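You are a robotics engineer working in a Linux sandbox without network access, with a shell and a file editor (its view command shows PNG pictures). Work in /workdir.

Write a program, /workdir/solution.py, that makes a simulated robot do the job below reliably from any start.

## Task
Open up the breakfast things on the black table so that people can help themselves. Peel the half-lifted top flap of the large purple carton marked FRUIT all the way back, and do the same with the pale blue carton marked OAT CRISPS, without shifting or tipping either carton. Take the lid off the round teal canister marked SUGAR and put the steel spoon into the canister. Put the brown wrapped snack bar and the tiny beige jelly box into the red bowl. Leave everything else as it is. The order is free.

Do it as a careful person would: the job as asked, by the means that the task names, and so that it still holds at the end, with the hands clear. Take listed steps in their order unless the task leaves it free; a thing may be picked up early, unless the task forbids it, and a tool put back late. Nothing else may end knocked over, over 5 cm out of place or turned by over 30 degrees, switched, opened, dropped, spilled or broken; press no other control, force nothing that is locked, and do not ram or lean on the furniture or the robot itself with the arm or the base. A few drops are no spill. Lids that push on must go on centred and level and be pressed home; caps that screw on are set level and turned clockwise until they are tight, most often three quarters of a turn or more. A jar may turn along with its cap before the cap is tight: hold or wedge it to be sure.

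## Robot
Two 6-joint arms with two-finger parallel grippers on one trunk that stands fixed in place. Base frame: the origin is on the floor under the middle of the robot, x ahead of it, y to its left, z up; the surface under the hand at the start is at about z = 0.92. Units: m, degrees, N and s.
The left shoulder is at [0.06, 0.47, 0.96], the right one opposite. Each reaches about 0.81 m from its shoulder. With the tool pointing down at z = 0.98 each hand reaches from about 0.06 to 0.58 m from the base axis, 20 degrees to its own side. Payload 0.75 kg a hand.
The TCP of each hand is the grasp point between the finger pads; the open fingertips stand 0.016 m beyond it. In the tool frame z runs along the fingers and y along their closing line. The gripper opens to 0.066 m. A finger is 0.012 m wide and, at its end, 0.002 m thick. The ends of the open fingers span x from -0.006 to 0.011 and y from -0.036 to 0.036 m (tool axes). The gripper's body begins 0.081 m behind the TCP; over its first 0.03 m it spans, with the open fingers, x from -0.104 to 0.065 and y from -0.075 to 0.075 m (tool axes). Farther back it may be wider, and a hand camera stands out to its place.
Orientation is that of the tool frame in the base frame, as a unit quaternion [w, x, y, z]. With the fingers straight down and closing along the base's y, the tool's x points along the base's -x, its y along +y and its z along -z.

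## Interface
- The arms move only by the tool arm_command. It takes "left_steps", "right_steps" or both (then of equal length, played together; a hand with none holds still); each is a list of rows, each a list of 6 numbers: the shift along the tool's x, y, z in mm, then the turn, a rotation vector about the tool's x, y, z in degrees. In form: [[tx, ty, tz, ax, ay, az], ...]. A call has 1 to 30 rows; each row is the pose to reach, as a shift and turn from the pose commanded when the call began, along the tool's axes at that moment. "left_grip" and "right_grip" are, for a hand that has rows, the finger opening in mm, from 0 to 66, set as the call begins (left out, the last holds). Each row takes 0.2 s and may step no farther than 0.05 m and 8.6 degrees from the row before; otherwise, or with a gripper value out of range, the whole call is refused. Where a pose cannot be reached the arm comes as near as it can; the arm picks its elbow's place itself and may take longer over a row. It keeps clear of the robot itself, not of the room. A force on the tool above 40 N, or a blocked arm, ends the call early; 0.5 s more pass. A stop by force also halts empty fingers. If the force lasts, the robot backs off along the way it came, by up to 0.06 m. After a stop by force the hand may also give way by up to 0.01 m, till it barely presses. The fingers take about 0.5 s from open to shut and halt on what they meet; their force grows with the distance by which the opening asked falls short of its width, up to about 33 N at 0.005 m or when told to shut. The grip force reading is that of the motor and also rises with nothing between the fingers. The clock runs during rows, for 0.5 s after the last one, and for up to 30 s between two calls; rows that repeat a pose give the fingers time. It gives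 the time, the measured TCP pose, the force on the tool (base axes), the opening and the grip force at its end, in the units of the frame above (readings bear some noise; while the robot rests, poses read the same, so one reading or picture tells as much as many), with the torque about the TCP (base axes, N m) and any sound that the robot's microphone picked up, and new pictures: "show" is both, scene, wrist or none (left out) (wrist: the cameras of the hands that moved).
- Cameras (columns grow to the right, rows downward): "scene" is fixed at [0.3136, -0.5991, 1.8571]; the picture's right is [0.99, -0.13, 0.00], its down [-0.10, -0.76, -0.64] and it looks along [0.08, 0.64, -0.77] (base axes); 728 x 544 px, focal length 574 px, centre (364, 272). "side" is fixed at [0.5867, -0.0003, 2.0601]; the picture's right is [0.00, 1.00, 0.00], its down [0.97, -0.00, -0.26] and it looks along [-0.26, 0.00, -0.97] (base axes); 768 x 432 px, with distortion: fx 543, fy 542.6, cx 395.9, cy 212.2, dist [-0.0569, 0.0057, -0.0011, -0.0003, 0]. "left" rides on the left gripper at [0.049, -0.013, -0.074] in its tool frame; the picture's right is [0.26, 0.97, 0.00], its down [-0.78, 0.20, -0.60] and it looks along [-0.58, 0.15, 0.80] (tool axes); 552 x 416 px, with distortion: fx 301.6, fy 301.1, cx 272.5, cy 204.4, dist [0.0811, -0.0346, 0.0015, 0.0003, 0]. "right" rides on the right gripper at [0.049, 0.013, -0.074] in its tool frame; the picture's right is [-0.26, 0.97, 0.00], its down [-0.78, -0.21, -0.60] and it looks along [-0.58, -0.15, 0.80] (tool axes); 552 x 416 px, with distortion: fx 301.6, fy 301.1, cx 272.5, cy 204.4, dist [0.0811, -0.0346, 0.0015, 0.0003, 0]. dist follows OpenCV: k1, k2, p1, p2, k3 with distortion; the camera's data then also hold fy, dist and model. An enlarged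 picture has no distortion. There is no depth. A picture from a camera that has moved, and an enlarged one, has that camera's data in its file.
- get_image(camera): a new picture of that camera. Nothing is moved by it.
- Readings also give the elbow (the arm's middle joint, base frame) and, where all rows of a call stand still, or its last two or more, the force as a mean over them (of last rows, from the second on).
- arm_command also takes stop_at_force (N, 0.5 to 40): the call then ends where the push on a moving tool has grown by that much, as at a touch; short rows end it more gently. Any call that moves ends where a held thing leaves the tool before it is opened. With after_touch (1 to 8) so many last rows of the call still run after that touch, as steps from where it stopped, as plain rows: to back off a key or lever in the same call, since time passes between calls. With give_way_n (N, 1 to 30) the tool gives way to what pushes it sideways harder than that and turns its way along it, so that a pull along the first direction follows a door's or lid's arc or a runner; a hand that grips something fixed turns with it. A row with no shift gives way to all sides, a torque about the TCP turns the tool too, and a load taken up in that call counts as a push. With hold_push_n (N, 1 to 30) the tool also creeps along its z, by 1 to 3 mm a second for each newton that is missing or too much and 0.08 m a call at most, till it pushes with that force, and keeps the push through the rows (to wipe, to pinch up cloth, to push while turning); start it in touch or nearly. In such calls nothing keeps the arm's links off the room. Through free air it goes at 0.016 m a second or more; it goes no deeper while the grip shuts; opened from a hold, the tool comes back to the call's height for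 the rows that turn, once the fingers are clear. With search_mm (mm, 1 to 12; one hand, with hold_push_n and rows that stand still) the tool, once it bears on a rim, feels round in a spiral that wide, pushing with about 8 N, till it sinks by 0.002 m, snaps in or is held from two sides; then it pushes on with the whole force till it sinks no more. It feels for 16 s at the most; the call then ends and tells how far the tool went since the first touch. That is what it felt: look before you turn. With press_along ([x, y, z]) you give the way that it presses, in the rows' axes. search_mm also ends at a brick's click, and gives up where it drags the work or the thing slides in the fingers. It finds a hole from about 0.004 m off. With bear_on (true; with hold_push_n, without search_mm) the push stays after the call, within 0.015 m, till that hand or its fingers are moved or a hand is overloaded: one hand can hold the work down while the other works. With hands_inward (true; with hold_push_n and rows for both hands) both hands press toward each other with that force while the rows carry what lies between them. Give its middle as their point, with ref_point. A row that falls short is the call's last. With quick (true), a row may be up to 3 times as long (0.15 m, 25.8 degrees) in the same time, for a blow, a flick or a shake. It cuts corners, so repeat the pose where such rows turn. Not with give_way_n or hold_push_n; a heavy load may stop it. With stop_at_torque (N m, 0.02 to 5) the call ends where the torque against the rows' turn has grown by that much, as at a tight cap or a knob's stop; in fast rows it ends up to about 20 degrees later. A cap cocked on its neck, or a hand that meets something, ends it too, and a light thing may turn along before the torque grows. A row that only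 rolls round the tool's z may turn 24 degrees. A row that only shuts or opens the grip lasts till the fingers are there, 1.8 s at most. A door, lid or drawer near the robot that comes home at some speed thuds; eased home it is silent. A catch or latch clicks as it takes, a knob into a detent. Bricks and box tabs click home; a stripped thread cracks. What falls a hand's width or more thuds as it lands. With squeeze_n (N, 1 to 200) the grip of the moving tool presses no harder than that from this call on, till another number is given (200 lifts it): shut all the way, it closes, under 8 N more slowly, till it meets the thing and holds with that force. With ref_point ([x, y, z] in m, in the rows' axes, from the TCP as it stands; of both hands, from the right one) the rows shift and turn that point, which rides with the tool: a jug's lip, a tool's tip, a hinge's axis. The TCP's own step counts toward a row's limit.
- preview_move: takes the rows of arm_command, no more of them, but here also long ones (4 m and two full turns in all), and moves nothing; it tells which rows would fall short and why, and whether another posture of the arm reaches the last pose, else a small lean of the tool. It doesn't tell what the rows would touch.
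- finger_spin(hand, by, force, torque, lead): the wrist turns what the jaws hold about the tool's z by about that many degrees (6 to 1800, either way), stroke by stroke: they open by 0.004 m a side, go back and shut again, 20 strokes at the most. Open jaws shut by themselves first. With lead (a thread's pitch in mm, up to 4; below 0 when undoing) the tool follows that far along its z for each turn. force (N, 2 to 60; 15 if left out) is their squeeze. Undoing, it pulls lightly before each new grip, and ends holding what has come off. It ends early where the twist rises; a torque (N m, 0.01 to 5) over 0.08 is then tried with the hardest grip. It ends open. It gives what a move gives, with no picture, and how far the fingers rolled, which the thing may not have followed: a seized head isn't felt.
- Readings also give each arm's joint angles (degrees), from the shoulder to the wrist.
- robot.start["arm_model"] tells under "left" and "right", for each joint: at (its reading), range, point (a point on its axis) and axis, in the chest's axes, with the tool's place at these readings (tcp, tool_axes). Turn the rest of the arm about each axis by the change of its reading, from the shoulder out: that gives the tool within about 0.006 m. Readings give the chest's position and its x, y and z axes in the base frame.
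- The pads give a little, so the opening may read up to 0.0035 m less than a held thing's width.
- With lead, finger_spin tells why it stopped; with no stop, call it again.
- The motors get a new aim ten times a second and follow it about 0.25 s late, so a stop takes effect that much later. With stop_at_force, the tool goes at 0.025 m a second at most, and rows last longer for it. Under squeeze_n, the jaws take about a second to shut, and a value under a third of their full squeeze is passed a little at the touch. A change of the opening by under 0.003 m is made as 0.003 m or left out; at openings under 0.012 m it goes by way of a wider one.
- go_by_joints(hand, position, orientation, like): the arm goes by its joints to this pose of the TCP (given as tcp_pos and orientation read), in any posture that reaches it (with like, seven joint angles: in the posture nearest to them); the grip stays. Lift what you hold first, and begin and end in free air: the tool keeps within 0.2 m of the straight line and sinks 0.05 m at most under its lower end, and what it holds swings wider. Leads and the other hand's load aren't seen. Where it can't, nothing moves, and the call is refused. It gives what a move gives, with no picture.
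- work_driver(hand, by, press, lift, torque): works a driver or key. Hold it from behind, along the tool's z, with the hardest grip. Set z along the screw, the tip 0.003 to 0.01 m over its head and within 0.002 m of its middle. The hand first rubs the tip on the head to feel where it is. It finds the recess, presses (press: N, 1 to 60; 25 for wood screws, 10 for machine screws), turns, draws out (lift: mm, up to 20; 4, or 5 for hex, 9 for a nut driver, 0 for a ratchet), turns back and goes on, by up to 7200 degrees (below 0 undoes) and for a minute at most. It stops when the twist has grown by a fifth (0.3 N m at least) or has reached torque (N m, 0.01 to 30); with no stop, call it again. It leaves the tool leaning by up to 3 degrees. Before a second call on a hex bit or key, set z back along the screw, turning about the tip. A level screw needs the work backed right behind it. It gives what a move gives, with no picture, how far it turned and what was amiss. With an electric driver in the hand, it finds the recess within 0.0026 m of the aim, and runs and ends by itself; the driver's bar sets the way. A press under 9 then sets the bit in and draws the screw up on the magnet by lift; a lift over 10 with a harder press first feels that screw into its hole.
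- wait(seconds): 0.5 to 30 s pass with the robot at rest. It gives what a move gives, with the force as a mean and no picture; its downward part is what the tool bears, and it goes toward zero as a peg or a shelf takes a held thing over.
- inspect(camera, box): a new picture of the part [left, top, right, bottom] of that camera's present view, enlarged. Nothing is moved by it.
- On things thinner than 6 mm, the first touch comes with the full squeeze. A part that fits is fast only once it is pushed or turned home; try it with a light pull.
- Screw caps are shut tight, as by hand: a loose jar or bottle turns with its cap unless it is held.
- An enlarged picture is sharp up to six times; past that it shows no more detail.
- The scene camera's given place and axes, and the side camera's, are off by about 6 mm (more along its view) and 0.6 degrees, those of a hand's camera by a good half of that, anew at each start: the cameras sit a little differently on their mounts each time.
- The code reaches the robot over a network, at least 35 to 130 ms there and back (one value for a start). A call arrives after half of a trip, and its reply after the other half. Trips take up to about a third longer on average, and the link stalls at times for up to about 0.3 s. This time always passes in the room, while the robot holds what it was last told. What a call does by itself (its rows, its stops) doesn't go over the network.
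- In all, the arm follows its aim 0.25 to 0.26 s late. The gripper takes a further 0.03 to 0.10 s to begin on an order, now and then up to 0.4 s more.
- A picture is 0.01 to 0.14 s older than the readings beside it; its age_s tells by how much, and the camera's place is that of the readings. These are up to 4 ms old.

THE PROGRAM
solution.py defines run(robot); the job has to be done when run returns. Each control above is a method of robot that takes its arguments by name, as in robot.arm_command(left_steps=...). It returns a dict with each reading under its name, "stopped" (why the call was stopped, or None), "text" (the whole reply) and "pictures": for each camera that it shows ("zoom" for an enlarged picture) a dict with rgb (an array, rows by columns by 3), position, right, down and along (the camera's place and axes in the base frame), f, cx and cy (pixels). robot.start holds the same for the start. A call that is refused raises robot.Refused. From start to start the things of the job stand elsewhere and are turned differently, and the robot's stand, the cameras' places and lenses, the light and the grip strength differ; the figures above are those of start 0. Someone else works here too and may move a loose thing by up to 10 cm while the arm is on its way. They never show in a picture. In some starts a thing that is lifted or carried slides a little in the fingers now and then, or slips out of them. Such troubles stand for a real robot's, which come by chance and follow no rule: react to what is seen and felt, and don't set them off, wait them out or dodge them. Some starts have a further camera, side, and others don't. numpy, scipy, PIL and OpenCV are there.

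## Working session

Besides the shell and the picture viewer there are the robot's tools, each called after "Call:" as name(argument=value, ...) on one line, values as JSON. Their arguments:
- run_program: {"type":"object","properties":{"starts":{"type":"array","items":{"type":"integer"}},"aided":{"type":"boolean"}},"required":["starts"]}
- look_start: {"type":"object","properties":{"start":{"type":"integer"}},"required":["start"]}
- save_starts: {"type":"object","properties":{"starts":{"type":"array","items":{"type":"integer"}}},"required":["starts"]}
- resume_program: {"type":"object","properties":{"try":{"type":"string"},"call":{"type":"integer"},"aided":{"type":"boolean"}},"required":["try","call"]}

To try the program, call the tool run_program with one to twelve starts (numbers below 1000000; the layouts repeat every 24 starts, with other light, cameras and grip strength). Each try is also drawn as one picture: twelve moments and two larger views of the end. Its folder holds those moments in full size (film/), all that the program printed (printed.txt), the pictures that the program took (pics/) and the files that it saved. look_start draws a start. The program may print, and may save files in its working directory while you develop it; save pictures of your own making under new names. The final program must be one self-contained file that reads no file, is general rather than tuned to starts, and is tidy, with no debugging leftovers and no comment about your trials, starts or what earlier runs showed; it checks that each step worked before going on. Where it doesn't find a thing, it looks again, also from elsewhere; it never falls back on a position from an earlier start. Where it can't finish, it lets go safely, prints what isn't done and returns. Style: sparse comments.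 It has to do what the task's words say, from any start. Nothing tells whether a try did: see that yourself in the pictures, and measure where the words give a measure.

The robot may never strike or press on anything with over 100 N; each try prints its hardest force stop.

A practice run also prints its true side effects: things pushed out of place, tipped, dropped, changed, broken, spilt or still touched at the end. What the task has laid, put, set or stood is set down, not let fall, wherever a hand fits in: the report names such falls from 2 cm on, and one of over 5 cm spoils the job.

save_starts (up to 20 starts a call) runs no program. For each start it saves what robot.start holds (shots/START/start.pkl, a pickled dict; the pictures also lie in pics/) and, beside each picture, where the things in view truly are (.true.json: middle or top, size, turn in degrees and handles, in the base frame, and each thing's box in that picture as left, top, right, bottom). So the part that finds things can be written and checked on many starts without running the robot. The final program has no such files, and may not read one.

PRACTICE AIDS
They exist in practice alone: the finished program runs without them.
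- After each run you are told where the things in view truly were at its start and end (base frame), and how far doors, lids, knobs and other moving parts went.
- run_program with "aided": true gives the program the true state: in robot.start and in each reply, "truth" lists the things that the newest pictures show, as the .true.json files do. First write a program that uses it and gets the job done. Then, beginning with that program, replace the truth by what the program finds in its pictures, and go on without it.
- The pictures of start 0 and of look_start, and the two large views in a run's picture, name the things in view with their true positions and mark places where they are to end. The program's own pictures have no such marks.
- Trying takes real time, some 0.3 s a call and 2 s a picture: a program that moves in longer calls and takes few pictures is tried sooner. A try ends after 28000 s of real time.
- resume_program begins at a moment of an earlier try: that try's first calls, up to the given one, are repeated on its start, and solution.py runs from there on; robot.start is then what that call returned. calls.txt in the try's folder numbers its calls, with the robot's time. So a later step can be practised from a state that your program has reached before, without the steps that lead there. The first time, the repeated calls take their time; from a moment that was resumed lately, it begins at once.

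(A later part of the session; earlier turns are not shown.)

```bash
cd /workdir; ls; ls src dev; wc -l src/*; cat src/a_head.py src/b_things.py
```

```text
dev
pics
runs
shots
solution.py
src
start0
view
dev:
build.py
cmds.py
data.py
dry.py
e1.py
e2.py
e3.py
e4.py
e5.py
e6.py
e7.py
e8.py
errmodel.py
errmodel2.py
fing.py
fing2.py
ik.py
kin.py
layout.py
lib0.py
mont.py
mounts.pkl
obs.pkl
ov.py
pnp.py
poses.py
rec.py
replay.py
shape.py
shape2.py
sol.py
survey.py
t.py
t_fixed.py
t_map.py
t_margin.py
t_plan.py
t_survey.py
t_world.py
tex_left.npy
tex_right.npy
truecam.pkl
truecam.py
wv.py
x_j.pkl
x_jm.pkl
x_jt.pkl
x_jtb.pkl
x_jtg.pkl
x_jtm.pkl
x_jtmr.pkl
x_jts.pkl
x_jw.pkl
x_jwt.pkl
x_ntm.pkl

src:
a_head.py
b_things.py
c_view.py
d_find.py
e_kinematics.py
f_arm.py
g_world.py
h_plan.py
i_job.py
   94 src/a_head.py
  105 src/b_things.py
  162 src/c_view.py
  100 src/d_find.py
   52 src/e_kinematics.py
  232 src/f_arm.py
  166 src/g_world.py
  166 src/h_plan.py
   77 src/i_job.py
 1154 total
"""Open two cartons and the sugar canister, put the spoon in it, fill the red bowl."""
from copy import copy
from dataclasses import dataclass, replace
from itertools import product

import cv2
import numpy as np
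from scipy import ndimage
from scipy.spatial.transform import Rotation

DEG = np.pi / 180
UP = np.array([0, 0, 1.0])
TABLE = 0.92
WORK_AREA = np.array([[0.24, -0.56], [0.78, 0.52]])


# ---------------------------------------------------------------- geometry

def rot(axis, angle):
    c, s = np.cos(angle), np.sin(angle)
    i, j = (axis + 1) % 3, (axis + 2) % 3
    m = np.eye(3)
    m[i, i], m[i, j], m[j, i], m[j, j] = c, -s, s, c
    return m


def turn(vector):
    return Rotation.from_rotvec(vector).as_matrix()


def turn_vector(matrix):
    return Rotation.from_matrix(matrix).as_rotvec()


def norm(v):
    return np.linalg.norm(v, axis=-1)


def wrap(angle, period=2 * np.pi):
    return (angle + period / 2) % period - period / 2


def lathe(profile, n=32):
    a = np.linspace(0, 2 * np.pi, n, endpoint=False)
    return np.vstack([np.c_[r * np.cos(a), r * np.sin(a), np.full(n, z)] for r, z in profile])


def block(dx, dy, dz):
    return np.array(list(product((-dx / 2, dx / 2), (-dy / 2, dy / 2), (0, dz))))


def line_gap(points, corners):
    """Distance from each point to a line through these corners."""
    start, along = corners[:-1], np.diff(corners, axis=0)
    offset = points[:, None] - start
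    share = np.clip((offset * along).sum(2) / (along ** 2).sum(1), 0, 1)
    return norm(offset - share[..., None] * along).min(1)


def in_work_area(pos, margin=0.0):
    return ((pos[..., :2] > WORK_AREA[0] - margin) & (pos[..., :2] < WORK_AREA[1] + margin)).all(-1)


def climb(score, start, steps, levels=5):
    """Pattern search for a maximum."""
    x, steps = np.array(start, float), np.diag(steps)
    best = score(x)
    for _ in range(levels):
        for _ in range(20):
            before = best
            for step in (*steps, *-steps):
                value = score(x + step)
                if value > best:
                    x, best = x + step, value
            if best == before:
                break
        steps = steps / 2
    return x, best


def cheapest(options, extra):
    """Of (cost, item) pairs the item, or None, for which cost + extra(item) is least, and that sum."""
    best, total = None, np.inf
    for cost, item in sorted(options, key=lambda option: option[0]):
        if cost >= total:
            break
        cost += extra(item)
        if cost < total:
            best, total = item, cost
    return best, total


def squeeze_cost(gap, least, plenty=0.025):
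    return np.inf if gap < least else max(0, plenty - gap) * 30


# ---------------------------------------------------------------- the things

CARTONS = ('fruit', 'oat')
SIZES = {'fruit': (0.053, 0.235, 0.191), 'oat': (0.049, 0.186, 0.198), 'bar': (0.125, 0.034, 0.021),
         'jelly': (0.054, 0.029, 0.050), 'spoon': (0.189, 0.039, 0.018)}
FLAP_AJAR, FLAP_OPEN, FLAP_TAB = 40 * DEG, 170 * DEG, 0.014
# Round things as radius against height; the spoon as height and half width along its length.
PROFILES = {'canister': np.array([(0, 0), (0.053, 0), (0.053, 0.135)]),
            'lid': np.array([(0.0555, 0), (0.0555, 0.015), (0.048, 0.0205), (0.025, 0.025), (0, 0.0265)]),
            'bowl': np.array([(0, 0), (0.03, 0), (0.041, 0.005), (0.057, 0.02), (0.067, 0.04), (0.073, 0.047), (0.073, 0.05)])}
KNOB = np.array([(0.005, 0.032), (0.0105, 0.037), (0.0105, 0.041), (0.008, 0.044)])
LID_SEAT = 0.121
SPOON = np.array([(-0.094, 0.002, 0.0055), (-0.07, 0.003, 0.0055), (-0.026, 0.008, 0.004), (0.025, 0.016, 0.0025)])
SHAPES = {name: lathe(profile) for name, profile in PROFILES.items()}
SHAPES.update(
    knob=lathe(KNOB, 16), rim=lathe(PROFILES['canister'][-1:]),
    belly=lathe(PROFILES['bowl'][:-2]), lip=lathe(PROFILES['bowl'][-2:]),
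    scoop=lathe([(1, 0.012), (0.5, 0.002)], 16) * [0.031, 0.0195, 1] + [0.0635, 0, 0],
    stem=np.array([(x, side * half, z) for x, z, half in SPOON for side in (-1, 1)]),
    bar=np.vstack([block(0.084, 0.024, 0.021), block(0.09, 0.034, 0.011) + UP * 0.005, block(0.125, 0.03, 0) + UP * 0.0105]))
COLOUR = {'bowl': 'red', 'canister': 'teal', 'fruit': 'purple', 'oat': 'pale blue', 'lid': 'teal',
          'bar': 'brown', 'jelly': 'beige', 'spoon': 'steel'}


@dataclass
class Thing:
    """A thing with the middle of its foot at pos. A carton's flap is hinged along its +x side."""
    name: str
    pos: np.ndarray
    yaw: float = 0.0
    size: tuple = ()
    flap: float = FLAP_AJAR
    covered: bool = True
    quality: float = 0.0
    seen: float = 0.0

    def world(self, points):
        return np.asarray(points) @ rot(2, self.yaw).T + self.pos

    def local(self, points):
        return (points - self.pos) @ rot(2, self.yaw)

    def shifted(self, change):
        x, y, yaw, flap = change
        return replace(self, pos=self.pos + [x, y, 0], yaw=self.yaw + yaw, flap=self.flap + flap)

    def flap_section(self):
        """Hinge, free edge and edge of the tuck tab, as x and z."""
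        width, _, height = self.size
        c, s = np.cos(self.flap), np.sin(self.flap)
        return np.cumsum([(width / 2, height), (-width * c, width * s), (-FLAP_TAB * s, -FLAP_TAB * c)], axis=0)

    def shells(self):
        """Convex pieces that together give the thing's outline."""
        if self.name in CARTONS:
            flap = [(x, side * self.size[1] / 2, z) for x, z in self.flap_section() for side in (-1, 1)]
            return [block(*self.size), np.array(flap)]
        if self.name == 'jelly':
            return [block(*self.size)]
        if self.name == 'canister' and self.covered:
            return [SHAPES['canister'], SHAPES['lid'] + UP * LID_SEAT]
        pieces = {'bowl': ('belly', 'lip'), 'spoon': ('scoop', 'stem')}
        return [SHAPES[piece] for piece in pieces.get(self.name, [self.name])]

    def details(self, eye):
        """Outlines that show inside the thing's own from this point of its frame."""
        if self.name in CARTONS and eye[0] < -0.06:
            return [block(*self.size)[:4]]
        if self.name == 'canister':
            return [SHAPES['knob'] + UP * LID_SEAT if self.covered else SHAPES['rim']]
        return [SHAPES['knob']] * (self.name == 'lid')

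    def outline(self):
        return self.world(np.vstack(self.shells()))

    def patches(self):
        """Convex patches of colour as (points, colour, weight); a weight of -1 cuts a hole."""
        colour = COLOUR[self.name]
        if self.name == 'spoon':
            return [(self.world(shell), colour, weight) for shell, weight in zip(self.shells(), (1, 2))]
        if self.name in CARTONS and self.flap > 2 * FLAP_AJAR:
            return [(self.world(block(*self.size)), colour, 1)]
        patches = [(self.outline(), colour, 1)]
        if self.name == 'canister' and not self.covered:
            patches.append((self.world(SHAPES['rim']), colour, -1))
        if self.name == 'lid':
            patches.append((self.world(SHAPES['knob']), 'brown', 3))
        return patches

    def gap(self, points):
        """Distance from each point to the thing."""
        x, y, z = self.local(points).T
        if self.name in PROFILES:
            section = np.c_[np.hypot(x, y), z]
            gap = line_gap(section, PROFILES[self.name]) - 0.002
            if self.name == 'canister' and self.covered:
                gap = np.minimum(gap, replace(self, name='lid', pos=self.pos + UP * LID_SEAT).gap(points))
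            return np.minimum(gap, norm(section - [0, 0.036]) - 0.011) if self.name == 'lid' else gap
        beyond = np.c_[abs(x), abs(y), z] - np.multiply(self.size, [0.5, 0.5, 1])
        gap = norm(np.maximum(beyond, 0)) + np.minimum(beyond.max(1), 0)
        if self.name in CARTONS:
            gap = np.minimum(gap, np.hypot(line_gap(np.c_[x, z], self.flap_section()), np.maximum(beyond[:, 1], 0)))
        return gap
```

```bash
cd /workdir; cat src/c_view.py src/d_find.py
```

```text
# ---------------------------------------------------------------- pictures

# Hue range in degrees, saturation range, and least brightness as a multiple of the table's.
COLOURS = {'purple': (245, 300, 0.17, 1, 0.4), 'pale blue': (165, 225, 0.1, 0.38, 1.1),
           'teal': (165, 200, 0.38, 1, 0.5), 'red': (-15, 11, 0.3, 1, 0.6), 'brown': (12, 42, 0.28, 1, 0.6),
           'beige': (12, 55, 0.1, 0.42, 1.5)}


class View:
    """A picture without distortion, with its camera and its colour classes."""

    def __init__(self, picture):
        self.origin = np.array(picture['position'], float)
        self.axes = np.array([picture['right'], picture['down'], picture['along']], float)
        self.focal = np.array([picture['f'], picture.get('fy', picture['f'])])
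        self.centre = np.array([picture['cx'], picture['cy']])
        rgb = np.asarray(picture['rgb'], np.float32)
        self.shape = rgb.shape[:2]
        self.hidden = np.zeros(self.shape, bool)
        if picture.get('dist') is not None:
            k = np.vstack([np.c_[np.diag(self.focal), self.centre], UP])
            maps = cv2.initUndistortRectifyMap(k, np.array(picture['dist'], float), None, k, self.shape[::-1], cv2.CV_32FC1)
            self.hidden = cv2.remap(np.ones(self.shape, np.float32), *maps, cv2.INTER_LINEAR) < 0.99
            rgb = cv2.remap(rgb, *maps, cv2.INTER_LINEAR, borderMode=cv2.BORDER_REPLICATE)
        self.rgb = cv2.GaussianBlur(rgb, (0, 0), 0.7)
        self.tone = np.sqrt(self.rgb)
        self.masks = {}

    def depth(self, points):
        return (points - self.origin) @ self.axes[2]

    def pixel_size(self, point):
        return max(norm(point - self.origin), 0.1) / self.focal[0]

    def project(self, points):
        q = (points - self.origin) @ self.axes.T
        return np.clip(q[..., :2] / np.maximum(q[..., 2:], 0.01) * self.focal + self.centre, -9000, 9000)

    def on_plane(self, pixel, z):
        ray = np.append((np.asarray(pixel) - self.centre) / self.focal, 1) @ self.axes
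        return self.origin + ray * (z - self.origin[2]) / min(ray[2], -1e-3)

    def sample(self, image, pixels, outside=0):
        u, v = (np.atleast_2d(pixels[..., k]).astype(np.float32) for k in (0, 1))
        return cv2.remap(np.asarray(image, np.float32), u, v, cv2.INTER_LINEAR, borderValue=(outside,) * 3)

    def hull(self, points):
        return cv2.convexHull(np.int32(self.project(points) * 16))[:, 0]

    def region(self, points, grow=0.0):
        """Mask of the convex hull of the points, grown by a length in metres."""
        mask = np.zeros(self.shape, np.uint8)
        if self.depth(points).max() > 0.02:
            hull = self.hull(points)
            cv2.fillConvexPoly(mask, hull, 1, shift=4)
            if grow:
                cv2.polylines(mask, [hull], True, 1, int(2 * grow / self.pixel_size(points.mean(0))) + 1, shift=4)
        return mask > 0

    def silhouette(self, thing, grow=0.0):
        return np.any([self.region(thing.world(shell), grow) for shell in thing.shells()], axis=0)

    def total(self, image, points):
        hull = self.hull(points)
        low = np.clip(hull.min(0) // 16, 0, self.shape[::-1])
        high = np.clip(hull.max(0) // 16 + 2, 0, self.shape[::-1])
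        if (high <= low).any() or self.depth(points[0]) < 0.02:
            return 0.0
        mask = np.zeros((high - low)[::-1], np.uint8)
        cv2.fillConvexPoly(mask, np.int32(hull - low * 16), 1, shift=4)
        return float((image[low[1]:high[1], low[0]:high[0]] * mask).sum())

    def hide_balls(self, centres, radii):
        mask = self.hidden.astype(np.uint8)
        for pixel, depth, radius in zip(self.project(centres), self.depth(centres), radii):
            if depth > 0.05:
                cv2.circle(mask, tuple(np.int32(pixel)), int(radius * self.focal[0] / depth), 1, -1)
        self.hidden = mask > 0

    def classify(self):
        """Balance the colours on the table top and sort the pixels into classes."""
        self.table = self.region(block(0.74, 1.1, 0) + [0.62, -0.1, TABLE])
        pixels = self.rgb[self.table & ~self.hidden]
        pixels = pixels[(np.ptp(pixels, axis=1) < 0.25 * pixels.max(1)) & (pixels.max(1) < 125)]
        grey = np.median(pixels, 0) if len(pixels) > 3000 else np.array([68, 65, 61.0])
        glare = np.clip((self.rgb.max(2, keepdims=True) - 225) / 25, 0, 1)
        gain = grey.mean() / grey * (1 - glare) + glare
        self.balanced = np.float32(self.rgb * gain / np.clip(grey.mean(), 55, 75))
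        hue, sat, val = cv2.split(cv2.cvtColor(self.balanced, cv2.COLOR_RGB2HSV))
        for name, (h0, h1, s0, s1, v0) in COLOURS.items():
            self.masks[name] = ((hue - h0) % 360 < h1 - h0) & (sat > s0) & (sat <= s1) & (val > v0)
        self.masks['beige'] |= (sat < 0.2) & (val > 2.4) & ~self.masks['pale blue']
        self.masks['bare'] = (sat * np.minimum(val, 1) < 0.13) & (val < 2.1)

    def contrast(self):
        """How far each pixel departs from its surroundings, where 1 is a clear departure."""
        if 'contrast' not in self.masks:
            shrink = min(1, (self.origin[2] - TABLE) * 1.1 / self.focal[0] / 0.0025)
            small = cv2.resize(np.uint8(np.clip(self.balanced * 60, 0, 255)), None, fx=shrink, fy=shrink, interpolation=cv2.INTER_AREA)
            around = cv2.resize(cv2.medianBlur(small, 23), self.shape[::-1]) / np.float32(60)
            change = np.log((self.balanced + 0.3) / (around + 0.3))
            light = change.mean(2)
            self.masks['contrast'] = np.maximum(light / 0.2, -light / 0.35) + norm(change - light[..., None]) / 0.12
        return self.masks['contrast']

    def evidence(self, colour):
        """Per pixel: +1 for a thing of this colour, -1 against it."""
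        if colour == 'steel':
            return np.minimum(self.contrast(), 1) * 2 - 1
        weight = np.where(self.masks['bare'], -1, -0.3).astype(np.float32)
        if colour in ('purple', 'pale blue'):
            weight[self.masks['beige'] | self.masks['brown']] = 0.3
        if colour == 'pale blue':
            weight[self.masks['purple'] | self.masks['teal']] = -0.6
        if colour == 'beige':
            weight[self.masks['red']] = -1
        weight[self.masks[colour]] = 1
        if colour == 'pale blue':
            weight[~self.table & self.masks[colour]] = 0.2
        return weight

    def edges(self, pixels, normals, reach):
        """The offset along each normal to the clearest edge nearby, and whether there is one."""
        steps = np.arange(-reach - 0.75, reach + 0.8, 0.25)
        lines = pixels[:, None] + normals[:, None] * steps[:, None]
        tangents = normals[:, None, ::-1] * [1, -1]
        profile = sum(self.sample(self.tone, lines + k * tangents) for k in (-2, 0, 2)) / 3
        slope, steps = norm(profile[:, 6:] - profile[:, :-6]), steps[3:-3]
        k = (np.minimum(slope, 1 + slope / 4) * np.exp(-0.5 * (steps / reach) ** 2)).argmax(1)
        return steps[k], (slope.max(1) > 0.3) & (abs(steps[k]) < reach)

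    def contour(self, thing, hidden):
        """Points on the thing's visible outlines, as a mix of its corners, and their normals in the picture."""
        shells = [thing.world(shell) for shell in thing.shells()]
        pieces = shells + [thing.world(detail) for detail in thing.details(thing.local(self.origin))]
        corners = np.vstack(pieces)
        mixes, normals, first = [np.zeros((0, len(corners)))], [np.zeros((0, 2))], 0
        for number, piece in enumerate(pieces):
            first += len(piece)
            if self.depth(piece).min() < 0.02:
                continue
            order = cv2.convexHull(np.float32(self.project(piece)), returnPoints=False)[:, 0] + first - len(piece)
            after = np.roll(order, -1)
            sides = self.project(corners[after]) - self.project(corners[order])
            length = np.r_[0, np.cumsum(norm(sides))]
            at = np.arange(2, length[-1], max(5, length[-1] / 200))
            k = np.searchsorted(length, at) - 1
            share = (at - length[k]) / norm(sides)[k]
            mix = np.zeros((len(at), len(corners)))
            mix[range(len(at)), order[k]], mix[range(len(at)), after[k]] = 1 - share, share
            normal = sides[k, ::-1] * [1, -1] / norm(sides)[k, None]
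            covered = hidden
            if number < len(shells):
                covered = np.any([hidden] + [self.region(other) for other in shells if other is not piece], axis=0)
            if len(at):
                pixels = self.project(mix @ corners)
                free = self.sample(covered, pixels + 3 * normal, 1)[0] + self.sample(hidden, pixels - 3 * normal, 1)[0] < 0.1
                mixes.append(mix[free])
                normals.append(normal[free])
        return np.vstack(mixes), np.vstack(normals)


class Search:
    """Fits the silhouette of one thing to the colours in some views, leaving out their hidden pixels."""

    def __init__(self, thing, views, hidden):
        self.thing, self.views, self.hidden = thing, views, hidden
        self.colour = COLOUR[thing.name]
        self.weights = [{colour: view.evidence(colour) * ~mask for _, colour, _ in thing.patches()}
                        for view, mask in zip(views, hidden)]
        self.turns = thing.name in ('bar', 'jelly', 'spoon')

    def at(self, x):
        return replace(self.thing, pos=np.array([x[0], x[1], self.thing.pos[2]]), yaw=x[2] if self.turns else self.thing.yaw)

    def score(self, x):
        thing = self.at(x)
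        return sum(weight * view.total(weights[colour], points) * view.pixel_size(thing.pos) ** 1.5
                   for points, colour, weight in thing.patches() for view, weights in zip(self.views, self.weights))

    def refine(self, pos, yaw, levels=4):
        n = 3 if self.turns else 2
        return climb(self.score, [pos[0], pos[1], yaw][:n], [0.008, 0.008, 0.12][:n], levels)

    def marks(self, thing):
        """For each view: how well the thing fills its silhouette without spilling over, and the share of it in sight."""
        patches = [(points, weight) for points, colour, weight in thing.patches() if colour == self.colour]
        marks = np.zeros((len(self.views), 2))
        for mark, view, weights, hidden in zip(marks, self.views, self.weights, self.hidden):
            inside, core, wider = np.zeros((3, *view.shape), bool)
            area = 0
            for points, weight in patches:
                inside = inside | view.region(points) if weight > 0 else inside & ~view.region(points)
                core |= view.region(points, 0.005)
                wider |= view.region(points, 0.014)
                area += np.sign(weight) * cv2.contourArea(view.hull(points)) / 256
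            seen, rim = inside & ~hidden, wider & ~core & ~hidden
            if seen.sum() > 40 and rim.sum() > 10:
                fill = np.clip(weights[self.colour][seen] * 0.8 + 0.4, 0, 1).mean()
                spill = np.clip(weights[self.colour][rim] * 1.4 - 0.4, 0, 1).mean()
                mark[:] = fill - spill, min(1, seen.sum() / max(area, 1))
        return marks

    def judge(self, x):
        thing = self.at(x)
        quality, share = self.marks(thing).T
        weight = share ** 2 / [view.pixel_size(thing.pos) for view in self.views]
        return replace(thing, quality=quality @ weight / max(weight.sum(), 1e-9), seen=share.max())

    def blob_seeds(self, view, weight):
        mask = cv2.morphologyEx(np.uint8(weight > 0.9), cv2.MORPH_OPEN, np.ones((2, 2)))
        _, _, stats, middles = cv2.connectedComponentsWithStats(cv2.morphologyEx(mask, cv2.MORPH_CLOSE, np.ones((5, 5))))
        height = (TABLE + self.thing.outline()[:, 2].max()) / 2
        found = []
        for k in 1 + np.argsort(-stats[1:, cv2.CC_STAT_AREA])[:30]:
            pos = view.on_plane(middles[k], height)
            if stats[k, cv2.CC_STAT_AREA] * view.pixel_size(pos) ** 2 > 2.5e-4 and in_work_area(pos, 0.05):
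                found.append(pos)
        return [(pos, yaw * DEG) for pos in found[:5] for yaw in ((0, 60, 120) if self.turns else (0,))]

    def spoon_seeds(self, cell=0.002):
        """Matched filter on the table plane: contrast along the spoon and none beside it."""
        (x0, y0), (x1, y1) = WORK_AREA + [[-0.1], [0.1]]
        y, x = np.meshgrid(np.arange(y0, y1, cell), np.arange(x0, x1, cell))
        plane = np.stack([x, y, np.full_like(x, TABLE + 0.008)], -1)
        flat = sum(view.sample(weights[self.colour], view.project(plane)) * (view.depth(plane) > 0.02)
                   for view, weights in zip(self.views, self.weights))
        found = []
        for yaw in np.arange(0, 360, 6) * DEG:
            kernel = np.zeros((121, 121), np.float32)
            for points, _, weight in replace(self.thing, pos=np.zeros(3), yaw=yaw).patches():
                hull = cv2.convexHull(np.int32((points[:, 1::-1] / cell + 60) * 16))
                kernel += weight * cv2.fillConvexPoly(np.zeros(kernel.shape, np.uint8), hull, 1, shift=4)
            gap = ndimage.distance_transform_edt(kernel == 0)
            beside = (gap > 2) & (gap < 7)
            response = cv2.filter2D(flat, -1, kernel / kernel.sum() - beside / np.float32(beside.sum()))
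            response[~in_work_area(plane)] = -9
            k = np.unravel_index(response.argmax(), response.shape)
            found.append((response[k], plane[k], yaw))
        return [seed[1:] for seed in sorted(found, key=lambda seed: -seed[0])[:8]]

    def nearby(self):
        return self.judge(self.refine(self.thing.pos, self.thing.yaw)[0])

    def anywhere(self):
        if self.thing.name == 'spoon':
            seeds = self.spoon_seeds()
        else:
            seeds = [seed for view, weights in zip(self.views, self.weights) for seed in self.blob_seeds(view, weights[self.colour])]
        seeds = sorted(seeds, key=lambda seed: -self.score([*seed[0][:2], seed[1]]))[:24]
        distinct = []
        for x, _ in sorted((self.refine(*seed, 2) for seed in seeds), key=lambda fit: -fit[1]):
            if in_work_area(x) and all(norm(x[:2] - other[:2]) > 0.03 for other in distinct):
                distinct.append(x)
        fits = [self.judge(self.refine(x, x[-1])[0]) for x in distinct[:4]]
        return max(fits, key=merit, default=replace(self.thing, quality=0, seen=0))


def merit(fit):
    return fit.quality * min(1, fit.seen / 0.7) ** 0.5
```

```bash
cd /workdir; cat src/e_kinematics.py src/f_arm.py
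```

```text
# ---------------------------------------------------------------- the arms

UPPER_ARM, FOREARM, HAND = 0.3059, 0.300, 0.1998
JOINT_RANGE = np.array([[-170, -85, 22, -160, 14, -168], [170, 77, 150, 160, 121, 168]]) * DEG
WIDE, TIP_X, TIP_Z = 0.066, 0.0032, 0.016


def pointing(azimuth, pitch, roll=0.0):
    """Tool axes that point along an azimuth and below the level by a pitch."""
    return rot(2, azimuth) @ rot(1, np.pi / 2 + pitch) @ rot(2, roll)


def poses_between(start, end, steps):
    spin = turn_vector(end[1] @ start[1].T)
    return [(start[0] + share * (end[0] - start[0]), turn(share * spin) @ start[1]) for share in np.linspace(0, 1, steps + 1)]


def forward(shoulder, q):
    """TCP, tool axes, elbow and wrist at these joint angles."""
    upper, fore = rot(2, q[0]) @ rot(1, q[1]), rot(2, q[0]) @ rot(1, q[1] + q[2])
    axes = fore @ rot(2, q[3]) @ rot(1, q[4]) @ rot(2, q[5])
    elbow = shoulder + UPPER_ARM * upper[:, 2]
    wrist = elbow + FOREARM * fore[:, 2]
    return wrist + HAND * axes[:, 2], axes, elbow, wrist


def inverse(shoulder, pos, axes):
    v = pos - HAND * axes[:, 2] - shoulder
    bend = np.arccos(np.clip((v @ v - UPPER_ARM ** 2 - FOREARM ** 2) / (2 * UPPER_ARM * FOREARM), -1, 1))
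    waist = np.arctan2(v[1], v[0])
    lean = np.arctan2(norm(v[:2]), v[2]) - np.arctan2(FOREARM * np.sin(bend), UPPER_ARM + FOREARM * np.cos(bend))
    m = (rot(2, waist) @ rot(1, lean + bend)).T @ axes
    return np.array([waist, lean, bend, np.arctan2(m[1, 2], m[0, 2]), np.arccos(np.clip(m[2, 2], -1, 1)),
                     np.arctan2(m[2, 1], -m[2, 0])])


def finger(opening, side, depths=np.arange(7) * 0.012):
    """Points along the four long edges of one finger, in the tool frame, by their depth behind its tip."""
    return np.array([[TIP_X + sign * (0.0048 + flare * d), side * (opening / 2 + y + splay * d), TIP_Z - d]
                     for d in depths for sign in (-1, 1) for flare, y, splay in ((0.348, 0, 0.094), (0.21, 0.0027, 0.41))])


def hand_balls(opening):
    """The gripper as rows of x, y, z and radius in the tool frame."""
    fingers = np.vstack([finger(opening, -1), finger(opening, 1)])
    body = [[0, y, -0.085, 0.026] for y in (-0.055, -0.028, 0, 0.028, 0.055)]
    body += [[0.053, y, -0.084, 0.018] for y in (-0.015, 0.015)]
    body += [[0.035, 0, -0.105, 0.022], [-0.008, 0, -0.118, 0.035], [-0.05, 0, -0.125, 0.02],
             [-0.088, 0, -0.118, 0.034], [0, 0, -0.16, 0.032], [0, 0, -0.2, 0.038]]
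    return np.vstack([np.c_[fingers, np.zeros(len(fingers))], body])


class Setback(Exception):
    """A step did not go as planned and has to be begun again."""


class FixedCamera:
    spread = np.r_[[0.6 * DEG] * 3, [0.008] * 3]
    drift = np.zeros(6)

    def __init__(self, name):
        self.name, self.error = name, np.zeros(6)

    def reading(self, view):
        return view.origin, view.axes

    def place(self, reading, error):
        return reading[0] + error[3:], reading[1] @ turn(error[:3]).T


class Arm:
    """An arm with its camera. Poses and joint angles are true ones: readings corrected by six offsets and a shift."""
    spread = np.r_[np.array([1, 0.5, 0.5, 3, 2, 2.5]) * DEG, 0.003, 0.004, 0.003]
    drift = np.r_[np.array([0.03, 0.03, 0.03, 0.1, 0.1, 0.1]) * DEG, [0.0004] * 3]

    def __init__(self, robot, name, things):
        start = robot.start
        self.robot, self.name, self.things = robot, name, things
        self.shoulder = np.add(start['chest position'], start['arm_model'][name]['point'][1])
        self.side = np.sign(self.shoulder[1])
        self.error, self.load = np.zeros(9), None
        self.note(start)
        self.home = self.read
        pos, axes = forward(self.shoulder, self.read)[:2]
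        view = View(start['pictures'][name])
        self.lens, self.lens_axes, self.lens_error = (view.origin - pos) @ axes, view.axes @ axes, np.zeros(3)
        view.origin, view.axes = self.lens, self.lens_axes
        for side in (-1, 1):
            view.hidden |= view.region(finger(WIDE, side), 0.003)
        self.window = view

    def note(self, reply):
        w, *xyz = reply[f'{self.name}_orientation']
        self.read = inverse(self.shoulder, np.array(reply[f'{self.name}_tcp_pos']), Rotation.from_quat([*xyz, w]).as_matrix())
        self.opening = reply[f'{self.name}_opening']

    def base(self, error=None):
        error = self.error if error is None else error
        return error[6:] + forward(self.shoulder, self.home)[0] - forward(0, self.home + error[:6])[0]

    @property
    def joints(self):
        return self.read + self.error[:6]

    @property
    def pose(self):
        return forward(self.base(), self.joints)[:2]

    def reading(self, view):
        axes = view.axes.T @ self.lens_axes
        return inverse(self.shoulder, view.origin - axes @ self.lens, axes)

    def place(self, reading, error):
        pos, axes = forward(self.base(error), reading + error[:6])[:2]
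        return pos + axes @ (self.lens + self.lens_error), self.lens_axes @ axes.T

    def find_lens(self, views):
        """Find where the camera sits on the hand from the edges of the open fingers."""
        view, tone = self.window, np.mean([each.tone for each in views], axis=0)
        lines = []
        for side in (-1, 1):
            corners = finger(WIDE, side, (0, 0.032, 0.045))
            lines += [np.linspace(corners[a], corners[b], 14)[1:-1] for a, b in ((8, 0), (0, 2), (3, 7))]
        points = np.vstack(lines)
        along = np.repeat([np.subtract(*view.project(line[[0, -1]])) for line in lines], 12, axis=0)
        across = along[:, ::-1] * [1, -1] / norm(along)[:, None]
        for step, blur in ((0.0015, 2.5), (0.0002, 0.7)):
            soft = cv2.GaussianBlur(tone, (0, 0), blur)
            shifts = self.lens_error + step * np.array(list(product(range(-7, 8), repeat=3)))
            pixels = view.project(points - shifts[:, None])
            slope = norm(view.sample(soft, pixels + across * (blur + 0.5)) - view.sample(soft, pixels - across * (blur + 0.5)))
            self.lens_error = shifts[np.sqrt(slope).mean(1).argmax()]

    def balls(self, q, hand=None, base=None):
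        """Centres and radii of balls that fill the arm, its hand and its load."""
        hand = self.hand() if hand is None else hand
        base = self.base() if base is None else base
        pos, axes, elbow, wrist = forward(base, q)
        share = np.arange(1, 9)[:, None] / 8
        links = np.vstack([base + share * (elbow - base), elbow + share * (wrist - elbow)])
        return np.vstack([hand[:, :3] @ axes.T + pos, links]), np.r_[hand[:, 3], np.full(len(links), 0.04)]

    def hand(self):
        load = [] if self.load is None else [np.c_[self.load, np.zeros(len(self.load))]]
        return np.vstack([hand_balls(self.opening), *load])

    def solve(self, pos, axes):
        """Joint angles for this pose, or None if it is out of reach."""
        q = inverse(self.base(), pos, axes)
        read = q - self.error[:6]
        return q if ((read > JOINT_RANGE[0]) & (read < JOINT_RANGE[1])).all() else None

    def clearance(self, path, hand=None, touch=()):
        """The least gap along a path of joint angles. Fingers and load may touch the things named, or the table."""
        if any(q is None for q in path):
            return -1.0
        hand, base = self.hand() if hand is None else hand, self.base()
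        points, radii = (np.concatenate(part) for part in zip(*(self.balls(q, hand, base) for q in path)))
        near = points[:, 2] < TABLE + 0.36
        points, radii = points[near], radii[near]
        x, y, z = points.T
        gaps = {name: thing.gap(points) for name, thing in self.things.items()}
        gaps.update(table=np.where(x > 0.2, z - TABLE, 1), clutter=np.maximum(y - WORK_AREA[0, 1], z - TABLE - 0.17))
        return min((gap - radii)[(radii > 0) | (name not in touch)].min(initial=0.08) for name, gap in gaps.items())

    def room(self, poses, hand=None, touch=()):
        return self.clearance([self.solve(*pose) for pose in poses], hand, touch)

    def sight(self, pos, axes, points, skip):
        """The share of the points that the camera would see from this pose, past the open fingers and the things."""
        local = (points - pos) @ axes
        seen = (self.window.sample(self.window.hidden, self.window.project(local), 1)[0] < 0.5) & (self.window.depth(local) > 0.05)
        rays = np.linspace(points, pos + axes @ self.lens, 16)[1:].reshape(-1, 3)
        for name, thing in self.things.items():
            if name not in skip:
                seen &= (thing.gap(rays) > 0.004).reshape(15, -1).all(0)
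        return seen.mean()

    def vantage(self, points, choices, skip=(), ranges=(0.22, 0.29, 0.36)):
        """The posture with the best view of the points, among choices of tool axes that are given with a cost."""
        middle, options = (points.min(0) + points.max(0)) / 2, []
        for (cost, axes), distance, slant in product(choices, ranges, (0.25, 0.45)):
            pos = middle - axes @ (self.lens + distance * np.array([-slant, 0.1 * self.side, 1]) / np.hypot(1, slant))
            q = self.solve(pos, axes)
            if q is not None:
                options.append((cost + distance + 0.03 * norm(q - self.joints), (pos, axes)))
        pose, _ = cheapest(options, lambda pose: 2 - 2 * self.sight(*pose, points, skip) if self.room([pose]) > 0.03 else np.inf)
        if pose is None:
            raise Setback(f'no place to look from for the {self.name} arm')
        return self.solve(*pose)

    def bearing(self, point):
        return np.arctan2(*(point - self.shoulder)[1::-1])

    def play(self, path, rest=1, grip=None, **options):
        """One call through these joint angles. The rows count from the measured pose, which makes up for the sag."""
        pos0, axes0 = forward(self.shoulder, self.read)[:2]
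        poses = [forward(self.shoulder, q - self.error[:6]) for q in path]
        rows = [np.r_[(pos - pos0) @ axes0 * 1000, turn_vector(axes0.T @ axes) / DEG].tolist() for pos, axes, *_ in poses]
        options[f'{self.name}_steps'] = rows + rows[-1:] * rest
        if grip is not None:
            options[f'{self.name}_grip'] = float(np.clip(grip, 0, WIDE) * 1000)
        reply = self.robot.arm_command(**options)
        self.note(reply)
        if reply['stopped']:
            raise Setback(f'the {self.name} arm was stopped: {reply["stopped"]}')

    def sweep(self, between, stride, **options):
        """Follow between(share), which leads from the present joint angles to the goal, in rows of a safe length."""
        for _ in range(8):
            way = between()
            poses = [forward(0, way(share)) for share in np.linspace(0, 1, 25)]
            rows = int(24 * max(max(norm(a[0] - b[0]) / stride, norm(turn_vector(a[1].T @ b[1])) / (6.8 * DEG))
                                for a, b in zip(poses, poses[1:]))) + 1
            self.play([way(k / rows) for k in range(1, min(rows, 17) + 1)], **options)
            if rows <= 17:
                return

    def swing(self, goal, **options):
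        def between():
            start = self.joints
            return lambda share: start + share * (goal - start)
        self.sweep(between, 0.045 if self.load is None else 0.03, **options)

    def line(self, goal, goal_axes=None, stride=0.025, **options):
        goal_axes = self.pose[1] if goal_axes is None else goal_axes

        def between():
            (pos, axes), base = self.pose, self.base()
            spin = turn_vector(goal_axes @ axes.T)
            return lambda share: inverse(base, pos + share * (goal - pos), turn(share * spin) @ axes)
        self.sweep(between, stride, **options)

    def glide(self, start, end, step, **options):
        """Go from pose to pose in short calls, so that the joints' lag is made up for on the way."""
        for pose in poses_between(start, end, int(norm(end[0] - start[0]) / step) + 1)[1:]:
            self.line(*pose, stride=step * 0.6, **options)

    def settle(self, pose, within):
        for _ in range(3):
            if norm(self.pose[0] - pose[0]) > within:
                self.line(*pose)

    def grip(self, opening, **options):
        self.play([self.joints], rest=4, grip=opening, **options)

    def raised(self, q):
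        """Some postures above this one."""
        pos, axes = forward(self.base(), q)[:2]
        lifts = [(0, 0.06), (0, 0.13), (0.06, 0.06), (0.07, 0.16), (0.14, 0.12), (0.14, 0.24)]
        back = (self.shoulder - pos) * [1, 1, 0] / norm((self.shoulder - pos)[:2])
        found = [self.solve(pos + back * away + UP * rise, axes) for away, rise in lifts]
        return [each for each in found if each is not None]

    def route(self, goal):
        """The postures on the shortest way to the goal that keeps clear of the things."""
        start, hand = self.joints, self.hand()
        high = [(start + goal) / 2 * [1, 0, 0, 0, 1, 1] + [0, lean, bend, 0, 0, 0] for lean, bend in ((-0.3, 1.2), (-0.1, 0.8))]
        routes = [[start, *first, *middle, *last, goal] for first in [[]] + [[q] for q in self.raised(start)]
                  for middle in [[]] + [[q] for q in high] for last in [[]] + [[q] for q in self.raised(goal)]]
        routes.sort(key=lambda route: sum(0.1 + norm(step * [3, 3, 2, 1, 1, 0.5]) for step in np.diff(route, axis=0)))
        needs = [min(0.035, self.clearance([q], hand) - 0.003) for q in (start, goal)]
        legs = {}

        def spare(a, b):
            key = a.tobytes() + b.tobytes()
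            if key not in legs:
                need = min(needs[0] if a is start else 0.035, needs[1] if b is goal else 0.035)
                legs[key] = self.clearance(np.linspace(a, b, int(norm(b - a) / 0.06) + 3), hand) - need
            return legs[key]

        for slack in (0, 0.015):
            for route in routes:
                if all(spare(a, b) > -slack for a, b in zip(route, route[1:])):
                    return route[1:]
        raise Setback(f'no clear way for the {self.name} arm')

    def travel(self, goal, **options):
        if goal is None:
            raise Setback(f'a pose is out of reach of the {self.name} arm')
        for q in self.route(goal):
            self.swing(q, **options)
```

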